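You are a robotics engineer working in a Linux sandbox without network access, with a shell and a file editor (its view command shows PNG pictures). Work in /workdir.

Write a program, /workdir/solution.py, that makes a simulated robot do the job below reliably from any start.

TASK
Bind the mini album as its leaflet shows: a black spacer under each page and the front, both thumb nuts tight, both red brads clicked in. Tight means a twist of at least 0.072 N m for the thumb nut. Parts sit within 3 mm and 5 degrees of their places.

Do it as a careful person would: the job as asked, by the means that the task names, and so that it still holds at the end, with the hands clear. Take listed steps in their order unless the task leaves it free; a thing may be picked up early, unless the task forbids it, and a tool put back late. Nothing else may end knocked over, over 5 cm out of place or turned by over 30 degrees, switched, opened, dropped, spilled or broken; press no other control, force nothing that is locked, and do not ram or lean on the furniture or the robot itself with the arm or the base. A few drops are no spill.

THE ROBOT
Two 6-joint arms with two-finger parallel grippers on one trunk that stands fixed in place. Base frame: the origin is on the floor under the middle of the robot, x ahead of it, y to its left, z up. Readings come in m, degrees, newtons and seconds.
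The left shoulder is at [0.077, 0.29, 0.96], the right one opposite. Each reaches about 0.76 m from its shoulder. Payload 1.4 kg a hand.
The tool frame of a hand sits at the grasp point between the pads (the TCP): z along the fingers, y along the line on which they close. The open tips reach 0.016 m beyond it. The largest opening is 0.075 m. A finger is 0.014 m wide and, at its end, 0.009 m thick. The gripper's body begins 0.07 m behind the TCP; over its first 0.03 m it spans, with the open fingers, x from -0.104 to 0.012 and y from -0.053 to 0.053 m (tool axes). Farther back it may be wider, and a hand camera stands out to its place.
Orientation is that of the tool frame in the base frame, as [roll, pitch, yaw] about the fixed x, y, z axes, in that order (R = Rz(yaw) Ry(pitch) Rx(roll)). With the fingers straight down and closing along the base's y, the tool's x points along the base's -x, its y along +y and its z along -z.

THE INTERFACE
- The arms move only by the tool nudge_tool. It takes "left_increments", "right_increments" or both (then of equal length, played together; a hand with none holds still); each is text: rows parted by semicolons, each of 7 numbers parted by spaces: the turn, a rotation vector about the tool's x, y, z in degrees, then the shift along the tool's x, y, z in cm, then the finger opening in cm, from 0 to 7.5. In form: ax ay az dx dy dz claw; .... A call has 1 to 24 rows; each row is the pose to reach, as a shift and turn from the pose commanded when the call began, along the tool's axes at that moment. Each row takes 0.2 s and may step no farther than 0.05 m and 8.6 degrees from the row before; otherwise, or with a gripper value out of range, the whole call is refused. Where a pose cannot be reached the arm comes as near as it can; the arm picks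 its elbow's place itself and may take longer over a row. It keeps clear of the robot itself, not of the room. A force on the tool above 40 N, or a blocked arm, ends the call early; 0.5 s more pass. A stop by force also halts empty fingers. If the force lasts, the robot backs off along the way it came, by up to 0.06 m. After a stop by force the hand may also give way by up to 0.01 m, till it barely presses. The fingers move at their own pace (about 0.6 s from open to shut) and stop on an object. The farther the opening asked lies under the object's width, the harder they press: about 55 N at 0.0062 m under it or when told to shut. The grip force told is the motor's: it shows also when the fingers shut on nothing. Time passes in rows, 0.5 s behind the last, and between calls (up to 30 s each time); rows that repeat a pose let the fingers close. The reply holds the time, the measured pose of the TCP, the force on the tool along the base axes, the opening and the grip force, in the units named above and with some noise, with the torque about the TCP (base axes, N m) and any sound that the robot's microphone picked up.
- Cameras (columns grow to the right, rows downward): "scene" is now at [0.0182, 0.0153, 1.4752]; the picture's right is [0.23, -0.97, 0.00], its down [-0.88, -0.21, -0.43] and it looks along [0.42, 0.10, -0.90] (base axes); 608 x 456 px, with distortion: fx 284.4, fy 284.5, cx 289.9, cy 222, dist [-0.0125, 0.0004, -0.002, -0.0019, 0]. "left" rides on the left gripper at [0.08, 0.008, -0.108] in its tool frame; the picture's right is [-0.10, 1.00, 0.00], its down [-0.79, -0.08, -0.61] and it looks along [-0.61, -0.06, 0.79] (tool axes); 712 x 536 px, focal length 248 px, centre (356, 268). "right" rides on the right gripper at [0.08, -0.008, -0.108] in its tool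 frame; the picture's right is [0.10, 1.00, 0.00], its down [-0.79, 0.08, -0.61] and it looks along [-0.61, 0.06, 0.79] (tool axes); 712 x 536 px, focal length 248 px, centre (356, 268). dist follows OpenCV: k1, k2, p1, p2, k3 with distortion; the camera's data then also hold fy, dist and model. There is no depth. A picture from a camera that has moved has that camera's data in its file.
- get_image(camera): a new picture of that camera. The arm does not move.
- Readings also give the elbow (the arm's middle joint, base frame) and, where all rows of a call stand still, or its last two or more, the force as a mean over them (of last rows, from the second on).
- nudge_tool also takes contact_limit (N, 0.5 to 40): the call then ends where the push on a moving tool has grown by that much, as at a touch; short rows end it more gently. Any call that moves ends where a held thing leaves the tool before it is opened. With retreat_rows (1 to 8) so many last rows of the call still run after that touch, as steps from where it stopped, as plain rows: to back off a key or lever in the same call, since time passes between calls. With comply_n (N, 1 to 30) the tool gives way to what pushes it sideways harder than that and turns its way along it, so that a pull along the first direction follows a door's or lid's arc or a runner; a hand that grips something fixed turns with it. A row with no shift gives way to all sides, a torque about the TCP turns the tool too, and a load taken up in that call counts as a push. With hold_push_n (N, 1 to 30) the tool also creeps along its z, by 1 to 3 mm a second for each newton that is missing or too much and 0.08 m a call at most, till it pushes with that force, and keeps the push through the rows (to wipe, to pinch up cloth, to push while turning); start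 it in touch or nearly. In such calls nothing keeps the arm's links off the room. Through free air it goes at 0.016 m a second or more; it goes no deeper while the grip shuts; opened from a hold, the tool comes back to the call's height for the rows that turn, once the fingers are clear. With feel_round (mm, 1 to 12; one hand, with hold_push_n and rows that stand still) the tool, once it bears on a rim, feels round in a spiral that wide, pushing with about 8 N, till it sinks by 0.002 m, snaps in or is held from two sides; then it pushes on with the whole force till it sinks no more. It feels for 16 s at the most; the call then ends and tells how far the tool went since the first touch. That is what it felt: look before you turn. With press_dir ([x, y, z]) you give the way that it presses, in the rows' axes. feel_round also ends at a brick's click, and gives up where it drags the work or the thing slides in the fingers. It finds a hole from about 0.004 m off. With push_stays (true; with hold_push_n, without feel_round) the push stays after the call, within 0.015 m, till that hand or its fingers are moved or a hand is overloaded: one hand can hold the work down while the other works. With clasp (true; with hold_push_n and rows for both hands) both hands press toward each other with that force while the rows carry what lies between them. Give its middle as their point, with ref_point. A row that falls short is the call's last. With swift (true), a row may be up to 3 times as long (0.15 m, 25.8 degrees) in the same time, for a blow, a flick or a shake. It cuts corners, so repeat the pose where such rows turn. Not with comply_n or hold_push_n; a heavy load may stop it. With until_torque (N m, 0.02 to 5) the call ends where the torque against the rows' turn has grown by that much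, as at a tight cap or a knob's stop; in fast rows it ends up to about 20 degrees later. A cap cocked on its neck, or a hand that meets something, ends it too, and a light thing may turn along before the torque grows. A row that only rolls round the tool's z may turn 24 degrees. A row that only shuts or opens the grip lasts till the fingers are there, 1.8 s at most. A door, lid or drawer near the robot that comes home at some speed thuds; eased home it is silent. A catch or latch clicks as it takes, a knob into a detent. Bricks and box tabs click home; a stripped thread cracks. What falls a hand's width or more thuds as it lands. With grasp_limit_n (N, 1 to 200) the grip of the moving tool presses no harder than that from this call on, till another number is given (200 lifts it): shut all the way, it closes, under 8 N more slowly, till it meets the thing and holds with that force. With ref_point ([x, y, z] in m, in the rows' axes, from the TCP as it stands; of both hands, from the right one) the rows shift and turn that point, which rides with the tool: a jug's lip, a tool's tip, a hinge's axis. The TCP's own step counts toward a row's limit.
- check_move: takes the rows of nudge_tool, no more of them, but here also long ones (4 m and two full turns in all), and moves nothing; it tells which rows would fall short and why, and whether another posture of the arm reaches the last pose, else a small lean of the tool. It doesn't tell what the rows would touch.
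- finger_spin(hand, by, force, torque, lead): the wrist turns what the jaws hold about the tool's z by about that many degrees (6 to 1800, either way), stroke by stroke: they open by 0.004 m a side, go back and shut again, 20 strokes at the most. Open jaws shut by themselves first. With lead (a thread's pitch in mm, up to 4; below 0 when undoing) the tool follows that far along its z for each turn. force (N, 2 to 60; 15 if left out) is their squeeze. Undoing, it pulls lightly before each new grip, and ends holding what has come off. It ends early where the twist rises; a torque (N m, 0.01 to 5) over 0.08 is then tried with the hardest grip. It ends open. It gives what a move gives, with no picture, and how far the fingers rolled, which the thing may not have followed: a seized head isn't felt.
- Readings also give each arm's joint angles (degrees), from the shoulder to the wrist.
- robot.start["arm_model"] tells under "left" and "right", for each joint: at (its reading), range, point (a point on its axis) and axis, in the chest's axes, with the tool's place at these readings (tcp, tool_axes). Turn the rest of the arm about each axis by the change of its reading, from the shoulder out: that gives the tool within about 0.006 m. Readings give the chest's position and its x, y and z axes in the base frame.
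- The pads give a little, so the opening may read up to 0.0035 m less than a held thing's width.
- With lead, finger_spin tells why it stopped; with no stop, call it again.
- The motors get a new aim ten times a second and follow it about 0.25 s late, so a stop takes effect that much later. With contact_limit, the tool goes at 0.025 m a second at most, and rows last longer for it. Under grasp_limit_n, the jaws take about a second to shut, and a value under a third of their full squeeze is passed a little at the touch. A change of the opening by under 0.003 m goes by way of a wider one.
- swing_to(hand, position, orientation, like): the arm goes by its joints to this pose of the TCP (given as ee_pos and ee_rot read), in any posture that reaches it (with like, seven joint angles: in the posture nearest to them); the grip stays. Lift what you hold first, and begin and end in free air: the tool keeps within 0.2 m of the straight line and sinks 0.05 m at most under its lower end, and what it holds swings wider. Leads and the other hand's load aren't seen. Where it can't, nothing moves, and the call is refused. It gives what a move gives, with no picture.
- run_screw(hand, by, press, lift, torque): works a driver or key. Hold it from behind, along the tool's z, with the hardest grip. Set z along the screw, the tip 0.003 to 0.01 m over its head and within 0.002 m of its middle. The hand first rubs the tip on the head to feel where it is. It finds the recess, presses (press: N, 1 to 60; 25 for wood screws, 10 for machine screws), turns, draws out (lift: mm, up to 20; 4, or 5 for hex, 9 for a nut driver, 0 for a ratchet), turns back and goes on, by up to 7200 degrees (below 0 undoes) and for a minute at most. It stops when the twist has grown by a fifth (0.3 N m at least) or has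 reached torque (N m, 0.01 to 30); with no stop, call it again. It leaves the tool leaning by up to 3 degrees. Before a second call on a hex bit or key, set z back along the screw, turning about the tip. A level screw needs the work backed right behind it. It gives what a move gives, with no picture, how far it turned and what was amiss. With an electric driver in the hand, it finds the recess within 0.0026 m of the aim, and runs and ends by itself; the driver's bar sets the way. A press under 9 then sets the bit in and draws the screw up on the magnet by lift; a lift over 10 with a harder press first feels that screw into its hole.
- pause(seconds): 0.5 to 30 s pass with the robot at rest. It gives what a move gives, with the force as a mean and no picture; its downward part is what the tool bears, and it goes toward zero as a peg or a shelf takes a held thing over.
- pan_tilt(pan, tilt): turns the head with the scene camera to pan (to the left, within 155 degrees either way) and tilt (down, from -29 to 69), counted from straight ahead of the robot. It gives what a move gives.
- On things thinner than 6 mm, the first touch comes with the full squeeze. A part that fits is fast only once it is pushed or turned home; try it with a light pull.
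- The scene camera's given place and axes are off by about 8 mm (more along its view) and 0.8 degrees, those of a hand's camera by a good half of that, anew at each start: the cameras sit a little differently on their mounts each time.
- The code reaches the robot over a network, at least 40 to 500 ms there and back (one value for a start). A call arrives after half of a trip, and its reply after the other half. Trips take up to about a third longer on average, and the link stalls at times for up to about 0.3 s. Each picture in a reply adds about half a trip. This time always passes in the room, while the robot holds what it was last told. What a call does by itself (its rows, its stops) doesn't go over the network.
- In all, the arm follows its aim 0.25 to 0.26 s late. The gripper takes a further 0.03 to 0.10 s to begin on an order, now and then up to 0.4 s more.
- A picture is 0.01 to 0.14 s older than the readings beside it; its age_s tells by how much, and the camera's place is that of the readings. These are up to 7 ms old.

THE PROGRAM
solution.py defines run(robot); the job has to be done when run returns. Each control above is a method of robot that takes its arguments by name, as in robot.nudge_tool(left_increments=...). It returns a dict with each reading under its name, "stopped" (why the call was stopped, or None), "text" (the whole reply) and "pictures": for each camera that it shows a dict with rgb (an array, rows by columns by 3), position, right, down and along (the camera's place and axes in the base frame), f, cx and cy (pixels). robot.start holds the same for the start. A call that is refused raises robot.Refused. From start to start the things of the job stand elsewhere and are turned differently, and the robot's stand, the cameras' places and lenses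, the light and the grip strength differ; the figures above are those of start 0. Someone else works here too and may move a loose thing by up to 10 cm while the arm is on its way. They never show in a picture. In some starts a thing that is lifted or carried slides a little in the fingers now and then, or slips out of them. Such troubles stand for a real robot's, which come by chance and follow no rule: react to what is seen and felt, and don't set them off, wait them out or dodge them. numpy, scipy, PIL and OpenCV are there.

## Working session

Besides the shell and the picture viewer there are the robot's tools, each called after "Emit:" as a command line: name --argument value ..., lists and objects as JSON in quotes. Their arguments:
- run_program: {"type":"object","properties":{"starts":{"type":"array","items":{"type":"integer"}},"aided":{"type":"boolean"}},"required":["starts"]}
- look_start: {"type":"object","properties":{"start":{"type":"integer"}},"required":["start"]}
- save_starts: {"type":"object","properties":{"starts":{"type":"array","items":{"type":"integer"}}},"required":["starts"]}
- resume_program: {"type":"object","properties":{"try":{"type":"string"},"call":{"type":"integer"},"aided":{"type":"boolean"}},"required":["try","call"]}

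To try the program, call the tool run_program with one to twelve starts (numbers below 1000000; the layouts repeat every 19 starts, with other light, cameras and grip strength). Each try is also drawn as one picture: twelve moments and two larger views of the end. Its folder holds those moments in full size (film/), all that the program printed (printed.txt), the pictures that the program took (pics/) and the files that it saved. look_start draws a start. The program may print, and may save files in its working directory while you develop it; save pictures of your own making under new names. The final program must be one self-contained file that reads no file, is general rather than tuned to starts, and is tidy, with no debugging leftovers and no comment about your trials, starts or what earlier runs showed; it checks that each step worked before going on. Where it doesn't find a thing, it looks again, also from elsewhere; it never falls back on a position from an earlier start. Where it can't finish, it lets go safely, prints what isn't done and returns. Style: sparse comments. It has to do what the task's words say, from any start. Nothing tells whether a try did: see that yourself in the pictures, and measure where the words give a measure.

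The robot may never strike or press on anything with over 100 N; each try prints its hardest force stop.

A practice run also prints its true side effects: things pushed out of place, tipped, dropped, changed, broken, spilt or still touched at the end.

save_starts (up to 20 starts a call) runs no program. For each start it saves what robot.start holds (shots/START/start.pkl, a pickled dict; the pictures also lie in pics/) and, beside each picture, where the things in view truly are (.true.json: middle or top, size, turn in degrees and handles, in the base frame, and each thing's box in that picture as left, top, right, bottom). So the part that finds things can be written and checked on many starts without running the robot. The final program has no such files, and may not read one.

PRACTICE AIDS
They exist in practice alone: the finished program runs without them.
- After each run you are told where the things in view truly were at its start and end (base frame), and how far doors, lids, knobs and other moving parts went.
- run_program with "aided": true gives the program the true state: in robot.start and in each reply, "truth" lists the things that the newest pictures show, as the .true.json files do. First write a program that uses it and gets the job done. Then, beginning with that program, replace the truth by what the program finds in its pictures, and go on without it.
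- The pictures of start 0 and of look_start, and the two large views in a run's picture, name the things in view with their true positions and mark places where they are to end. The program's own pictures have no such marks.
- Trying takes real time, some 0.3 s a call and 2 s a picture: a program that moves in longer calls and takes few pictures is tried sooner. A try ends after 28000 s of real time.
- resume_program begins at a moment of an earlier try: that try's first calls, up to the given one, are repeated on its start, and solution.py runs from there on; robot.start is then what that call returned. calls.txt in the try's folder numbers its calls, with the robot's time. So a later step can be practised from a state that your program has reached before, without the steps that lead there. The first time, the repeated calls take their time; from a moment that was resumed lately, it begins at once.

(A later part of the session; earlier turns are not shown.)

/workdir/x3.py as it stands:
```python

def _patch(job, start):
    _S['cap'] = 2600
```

View /workdir/runs/022_start67/film.png

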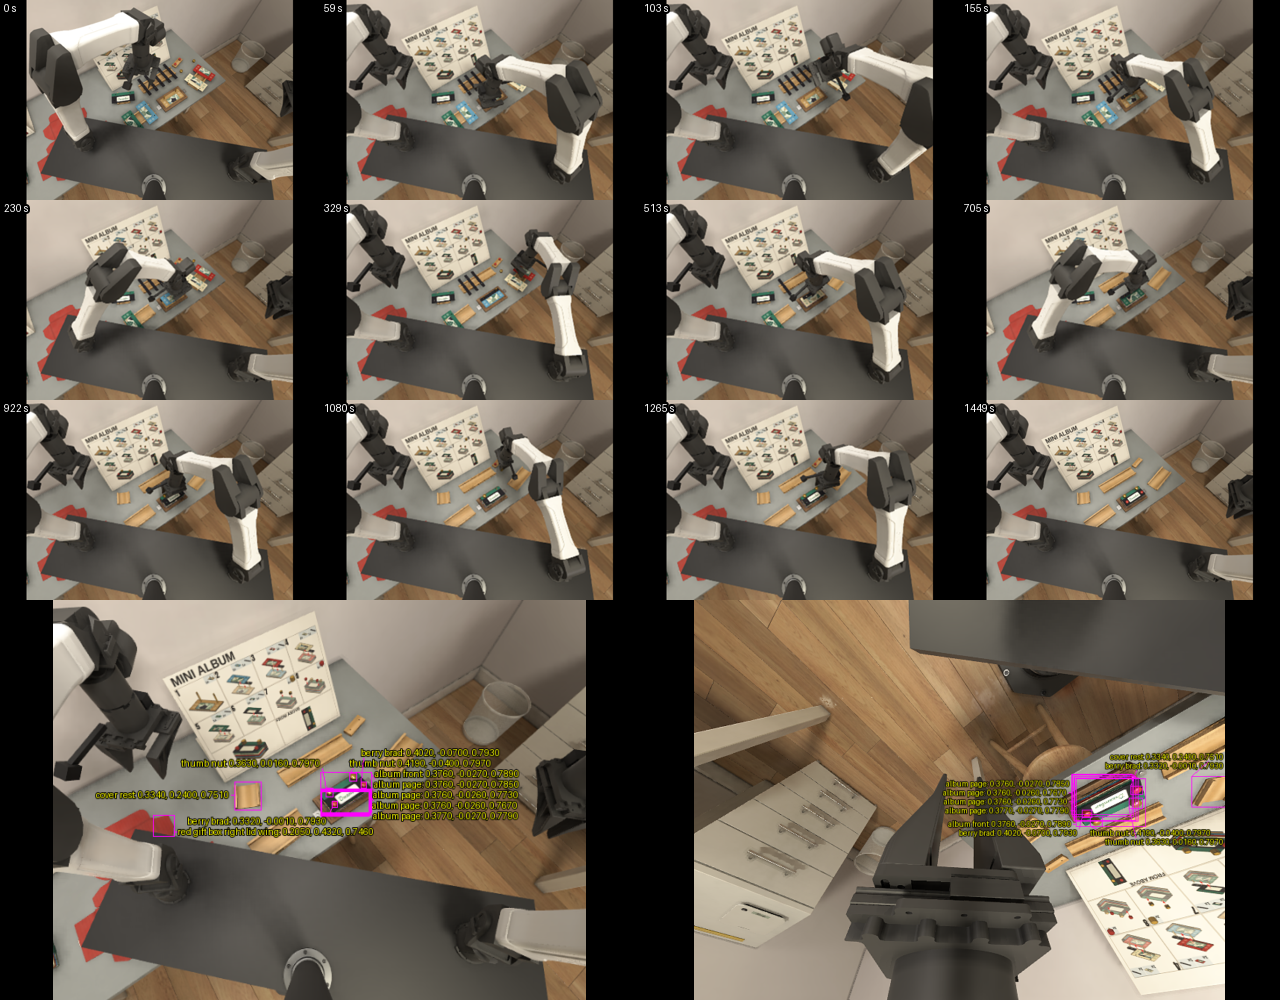

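```bash
cd /workdir && python3 - <<'E'
import cv2,numpy as np
d='runs/022_start67/'
ims=[cv2.resize(cv2.imread(d+'pics/%s.png'%n),(534,402)) for n in ('031_right','040_right','050_right','052_right','056_right','060_right')]
f=[cv2.resize(cv2.imread(d+'film/%s.png'%n),(534,402)) for n in ('01_59s','02_103s','03_155s')]
cv2.imwrite('v/a.png',np.vstack([np.hstack(ims[:3]),np.hstack(ims[3:]),np.hstack(f)]))
E
sed -n 22,62p runs/022_start67/calls.txt | tr '\n' ';'; cat runs/022_start67/printed.txt | cut -c1-150
```

```text
22 68.0 s nudge_tool;23 68.5 s get_image;24 72.6 s nudge_tool;25 73.1 s get_image;26 78.1 s nudge_tool;27 79.7 s nudge_tool;28 81.4 s nudge_tool;29 83.0 s nudge_tool;30 84.6 s nudge_tool;31 86.2 s nudge_tool;32 86.6 s get_image;33 88.9 s nudge_tool;34 90.3 s nudge_tool;35 91.7 s nudge_tool;36 93.4 s nudge_tool;37 95.1 s nudge_tool;38 96.9 s nudge_tool;39 99.1 s nudge_tool;40 99.6 s get_image;41 102.2 s nudge_tool;42 102.7 s get_image;43 106.3 s nudge_tool;44 107.8 s nudge_tool;45 108.3 s get_image;46 110.5 s nudge_tool;47 112.0 s nudge_tool;48 112.5 s get_image;49 114.4 s nudge_tool;50 116.0 s nudge_tool;51 117.6 s nudge_tool;52 119.4 s nudge_tool;53 120.6 s nudge_tool;54 122.2 s nudge_tool;55 123.8 s nudge_tool;56 125.3 s nudge_tool;57 127.4 s nudge_tool;58 127.9 s get_image;59 130.1 s nudge_tool;60 131.7 s nudge_tool;61 132.2 s get_image;62 134.2 s nudge_tool;the right arm was stopped: stopped in row 3 (right hand): the force on the tool passed its limit at 40 N (the readings are from after the stop); the c
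the right arm was stopped: stopped in row 3 (right hand): the force on the tool passed its limit at 40 N (the readings are from after the stop); the c
the right arm was stopped: stopped in row 3 (right hand): the force on the tool passed its limit at 40 N (the readings are from after the stop); the c
The album is bound.
```

View /workdir/v/a.png

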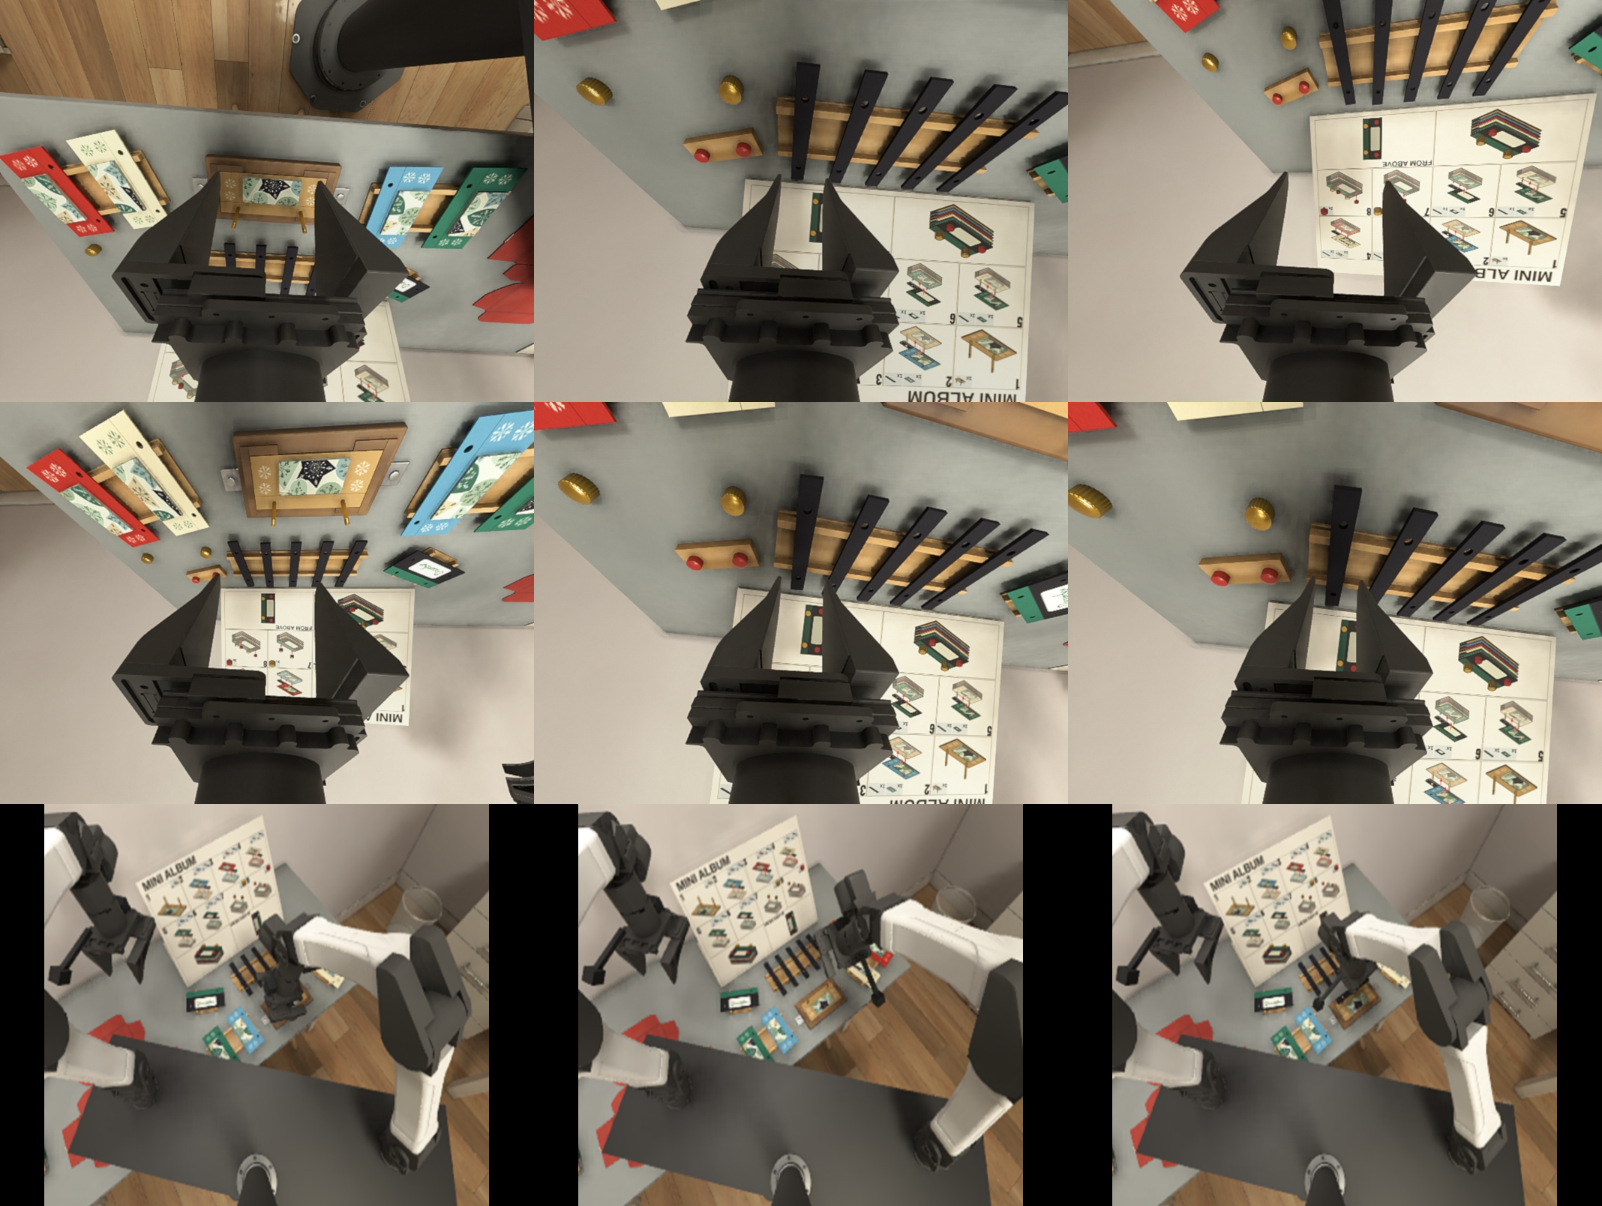

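```bash
cd /workdir && cp solution.py final_v10.py && cat src/z_debug.py && ./build.sh dev x3.py
```

```text
# ---- dev only
import pickle, traceback, time as _time
np.set_printoptions(suppress=True, linewidth=200, precision=2)
_U = spread(1, 1, 1, 1)
_S = dict(n=0, job=None, depth=0, t=0)
_LOG = []
_F = open('trace.txt', 'w')


def _p(*a):
    print('%5.0f' % _S['t'], ' ' * _S['depth'], *a, flush=True, file=_F)


def _draw(view, items, sc=2, pad=25):
    im = cv2.resize(np.clip(view.rgb[..., ::-1] * 125, 0, 255).astype('u1'), None, fx=sc, fy=sc, interpolation=cv2.INTER_CUBIC); U = []
    for shapes, C, hidden in items:
        keep = view.hidden; view.hidden = hidden
        for s, p, n in outline(view, shapes, C):
            if len(p) < 3: continue
            u = view.pixels(apply(C, p)); o, w = trace(view, s, u, n, 2); U.append(u)
            for a, b, c in zip(u, o, w): cv2.circle(im, tuple(np.round(((a + .5) * sc - .5) * 4).astype(int)), 3, (0, 255, 0) if c > .3 and abs(b) < 1 else (0, 0, 255), -1, cv2.LINE_AA, 2)
        view.hidden = keep
    return im


def _flush():
    v = _S.get('view')
    if v is not None and v.fits:
        items = [(s, C, h) for sc, s, C, h in v.fits.values()]
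        im = _draw(v, items)
        cv2.imwrite('o%03d.jpg' % v.num, im if v.dist is not None else im[::-1, ::-1][230:, 200:-200], [1, 85])
    _S['view'] = None


_init0 = View.__init__
def _init(self, picture, camera):
    _init0(self, picture, camera); _flush(); _S['n'] += 1; self.num = _S['n']; self.fits = {}; _S['view'] = self
View.__init__ = _init
_fit0 = fit
def fit(view, shapes, start, sigma, reaches=(5, 4, 3, 2, 1.5)):
    f = _fit0(view, shapes, start, sigma, reaches)
    k = (shapes[0].colour, len(shapes))
    if reaches[-1] <= 1.5:
        if f.score >= view.fits.get(k, (0,))[0]: view.fits[k] = (f.score, shapes, inv(view.camera) @ f.T, view.hidden.copy())
        _LOG.append(('fit', view.num, k, view.camera, start, f))
        if _S.get('quiet') != view.num or 1: _S.setdefault('fits', []).append((view.num, k[0], round(f.score, 2), f.seen, twist(inv(start) @ f.T) / _U))
    return f
_look0 = Arm.look
def _look(self, table):
    v = _look0(self, table)
    _LOG.append(('look', v.num, self.side, v.picture if _KEEP else None, v.camera, self.tool(), self.mount, self.width, self.q, self.lag, self.read, self.held, table, _S['t']))
    return v
Arm.look = _look
_KEEP = False


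def _fits():
    F = _S.pop('fits', [])
    best = {}
    for f in F: best.setdefault(f[:2], []).append(f)
    for k, L in best.items():
        b = max(L, key=lambda f: f[2]); _p('  o%03d' % b[0], *b[1:], '(%d fits)' % len(L) if len(L) > 1 else '')


def _wrap(cls, name, after=None, before=None, nest=True):
    if not hasattr(cls, name): return
    f0 = getattr(cls, name)
    def f(self, *a, **k):
        if before: _fits(); _p(name, before(self, *a, **k))
        _S['depth'] += nest
        try: r = f0(self, *a, **k)
        except Trouble as e:
            _fits(); _p(name, 'TROUBLE', e); raise
        finally: _S['depth'] -= nest
        if after: _fits(); _p(name, '->', after(self, r, *a, **k))
        return r
    setattr(cls, name, f)


def _xyz(T): return 'None' if T is None else '%s yaw %.1f lean %.1f' % (np.round(T[:3, 3] * 1000, 1), yaw_of(T) / DEG, lean_of(T) / DEG)
_sense0 = Arm.sense
def _sense(self, reply):
    _sense0(self, reply); _S['t'] = reply['t']
    _LOG.append(('sense', self.side, self.q, self.read, reply[self.side + '_wrist_force'], reply[self.side + '_wrist_torque'], self.width, reply['t']))
    txt = reply['text']
    for line in txt.split('\n'):
        if line.strip() and not line.startswith(('t:', 'left_', 'right_', 'chest', 'head pan', 'arm_model')) and 'stops so far' not in line and 'joints allow' not in line and _S['calls']: _p('TEXT', line[:600])
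    if reply['stopped']: _p('STOPPED', reply['stopped'])
Arm.sense = _sense
_step0 = Arm.step
def _step(self, goal, pace, **k):
    q0, s0 = self.link(), self.slack
    r = _step0(self, goal, pace, **k)
    _LOG.append(('step', self.side, q0, goal, self.link(), s0))
    _S['steps'] = _S.get('steps', 0) + 1
    return r
Arm.step = _step
def _goafter(self, r, target, *a, **k):
    T = self.tool(); n = _S.pop('steps', 0)
    return '%s x%d off %s %s F %s w %.1f' % (np.round(target[:3, 3] * 1000), n, (T - target)[:3, 3] * 1000, turn_of(T @ inv(target)) / DEG, self.reply[self.side + '_wrist_force'], self.width * 1000)
_wrap(Arm, 'go', _goafter, nest=False)
def _playafter(self, r, path, forces=0, **k):
    T = self.tool(); target = path[-1]; A = _S['job'].album[:3, :3].T
    _S['yaw'] = yaw_of(T)
    return '%s off %s %s F %s M %s w %.1f f %.1f %s' % (r, A @ (T - target)[:3, 3] * 1000, A @ turn_of(T @ inv(target)) / DEG, self.reply[self.side + '_wrist_force'], self.reply[self.side + '_wrist_torque'], self.width * 1000, np.max(forces), k.get('until_torque', ''))
_wrap(Arm, 'play', _playafter, nest=False)
_wrap(Arm, 'feel', None, lambda s, top, sway, *a: 'sway %s' % np.round(abs(sway @ _S['job'].album[:3, :2]).sum(0) * 1000, 1), nest=False)
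_wrap(Job, 'knob_height', lambda s, r, arm, nut, seat: '%s hand %s head %.0f' % (r and round(r * 1000, 2), apply(inv(seat) @ arm.tool(), (0, 0, TIP * MM)) * 1000, s.heading(arm, seat) / DEG), nest=False)
_wrap(Job, 'turn', lambda s, r, arm, nut, seat, a, *b, **k: '%.2f a %.0f sum %.0f head %.1f g %s' % (r / DEG, a / DEG, nut.turned / DEG, s.heading(arm, seat) / DEG, arm.reply[arm.side + '_grip_force']), nest=False)
_wrap(Job, 'seated', lambda s, r, arm, sheet, goal: '%s %s' % (r, twist(inv(goal) @ sheet.T) / _U), nest=False)
_wrap(Job, 'find', lambda s, r, k: _xyz(k.T), lambda s, k: k.name)
_wrap(Arm, 'grip', lambda s, r, *a, **k: 'w %.1f f %s' % (s.width * 1000, s.reply[s.side + '_grip_force']), nest=False)
_learn0 = Arm.learn
def _learn(self, view, found, known):
    rel = inv(view.camera) @ found.T; b = twist(inv(known) @ self.actual(view.link) @ self.mount @ rel) / _U
    _learn0(self, view, found, known); _fits()
    _p('learn', b, '->', twist(inv(known) @ view.camera @ rel) / _U)
Arm.learn = _learn
_wrap(Job, 'calibrate', lambda s, r, a: '%s J %s sag %s base %s tool %s' % (a.side, a.errors[:6] / DEG, a.errors[6:9] / DEG, a.errors[9:12] / MM, a.errors[12:18] / _U))
_wrap(Job, 'find_album', lambda s, r: _xyz(s.album) + '\n' + '\n'.join('      %s %s' % (h.name, _xyz(h.T)) for h in s.todo))
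_wrap(Job, 'sight_knob', lambda s, r, arm, k, *a: '%s %s sd %s' % (r, _xyz(k.T), np.sqrt(np.diag(k.doubt)) * 1000), nest=False)
_wrap(Job, 'sight_fellow', lambda s, r, a, b, k: _xyz(k.T))
_wrap(Job, 'tow', lambda s, r, a, b, k: _xyz(k.T))
_wrap(Job, 'scout', lambda s, r, k: _xyz(k.T))
_wrap(Job, 'recover', lambda s, r, k: _xyz(k.T), lambda s, k: k.name)
_wrap(Job, 'plan', lambda s, r, sheet, *a: r and '%s cost %.0f %s grip %s tilt %.0f' % (sheet.name, r[0], r[1].side, np.round(r[2][:3, 3] * 1000), np.degrees(np.arcsin(r[2][2, 0])) * -1), nest=False)
_wrap(Job, 'sight', lambda s, r, arm, sheet, *a: '%s %s' % (r, _xyz(sheet.T)), nest=False)
_wrap(Job, 'check', lambda s, r, arm, part: (s.hole_offsets(arm, part) / MM).ravel() if isinstance(part, Sheet) else '%s rz %.1f' % (s.album[:3, :3].T @ s.offset(arm, s.album @ s.seat(part)) / MM, arm.read[2, 3] / MM), nest=False)
_wrap(Job, 'enter', lambda s, r, *a: 'in' if r else 'NOT IN', lambda s, arm, k, *a: k.name)
_wrap(Job, 'push_home', lambda s, r, *a: r, lambda s, *a: '')
_wrap(Job, 'take', lambda s, r, *a: r)
_wrap(Job, 'gaps', lambda s, r, *a: r if r is None else r / MM, nest=False)
_wrap(Job, 'pat', None, lambda s, a, *r: r)
for _n in ('bind', 'screw_on', 'click_in'): _wrap(Job, _n, None, lambda s, part: '==== %s call %d' % (part.name, _S['calls']))
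def _truth(things):
    A = inv(level((.377, -.026, .76), -45 * DEG)); out = []
    for t in things['things'] if isinstance(things, dict) else things:
        p = apply(A, t['centre']) * 1000
        if norm(p[:2]) < 70 and t['name'] in _S.get('watch', ('thumb nut', 'berry brad', 'album back', 'album front')):
            out.append('%s %s y%.0f t%.0f' % (t['name'].split()[1], np.round(p, 1), t['yaw'], t['tilt']))
    if out: _p('TRUE', ' | '.join(out))
_lock0 = lock_on
def lock_on(view, shapes, T, shifts):
    r = _lock0(view, shapes, T, shifts); _p('  lock', (r[0] - T)[:3, 3] * 1000, round(r[1], 2)); return r
class _Cap(Exception): pass
class _Proxy:
    def __init__(s, r): s.r = r; s.start = r.start; s.Refused = r.Refused
    def __getattr__(s, n):
        def f(**k):
            _S['calls'] += 1
            if _S['t'] > _S.get('cap', 1e9): raise _Cap('cap')
            r = getattr(s.r, n)(**k)
            if n == 'get_image' and 'truth' in r: _truth(r['truth'])
            return r
        return f
_S['calls'] = 0
_run0 = run
_Job0 = Job.__init__
def _Job(self, robot):
    _Job0(self, robot); _S['job'] = self
    if '_patch' in globals(): _patch(self, robot.start)
Job.__init__ = _Job
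def run(robot):
    try: _run0(_Proxy(robot))
    except _Cap: print('cap; left', len(_S['job'].todo))
    except Exception: _fits(); print(traceback.format_exc()[-400:]); _p(traceback.format_exc())
    _flush(); pickle.dump([tuple(tuple(x) if isinstance(x, Fit) else x for x in l) for l in _LOG], open('log.pkl', 'wb'))
1874 solution.py
```

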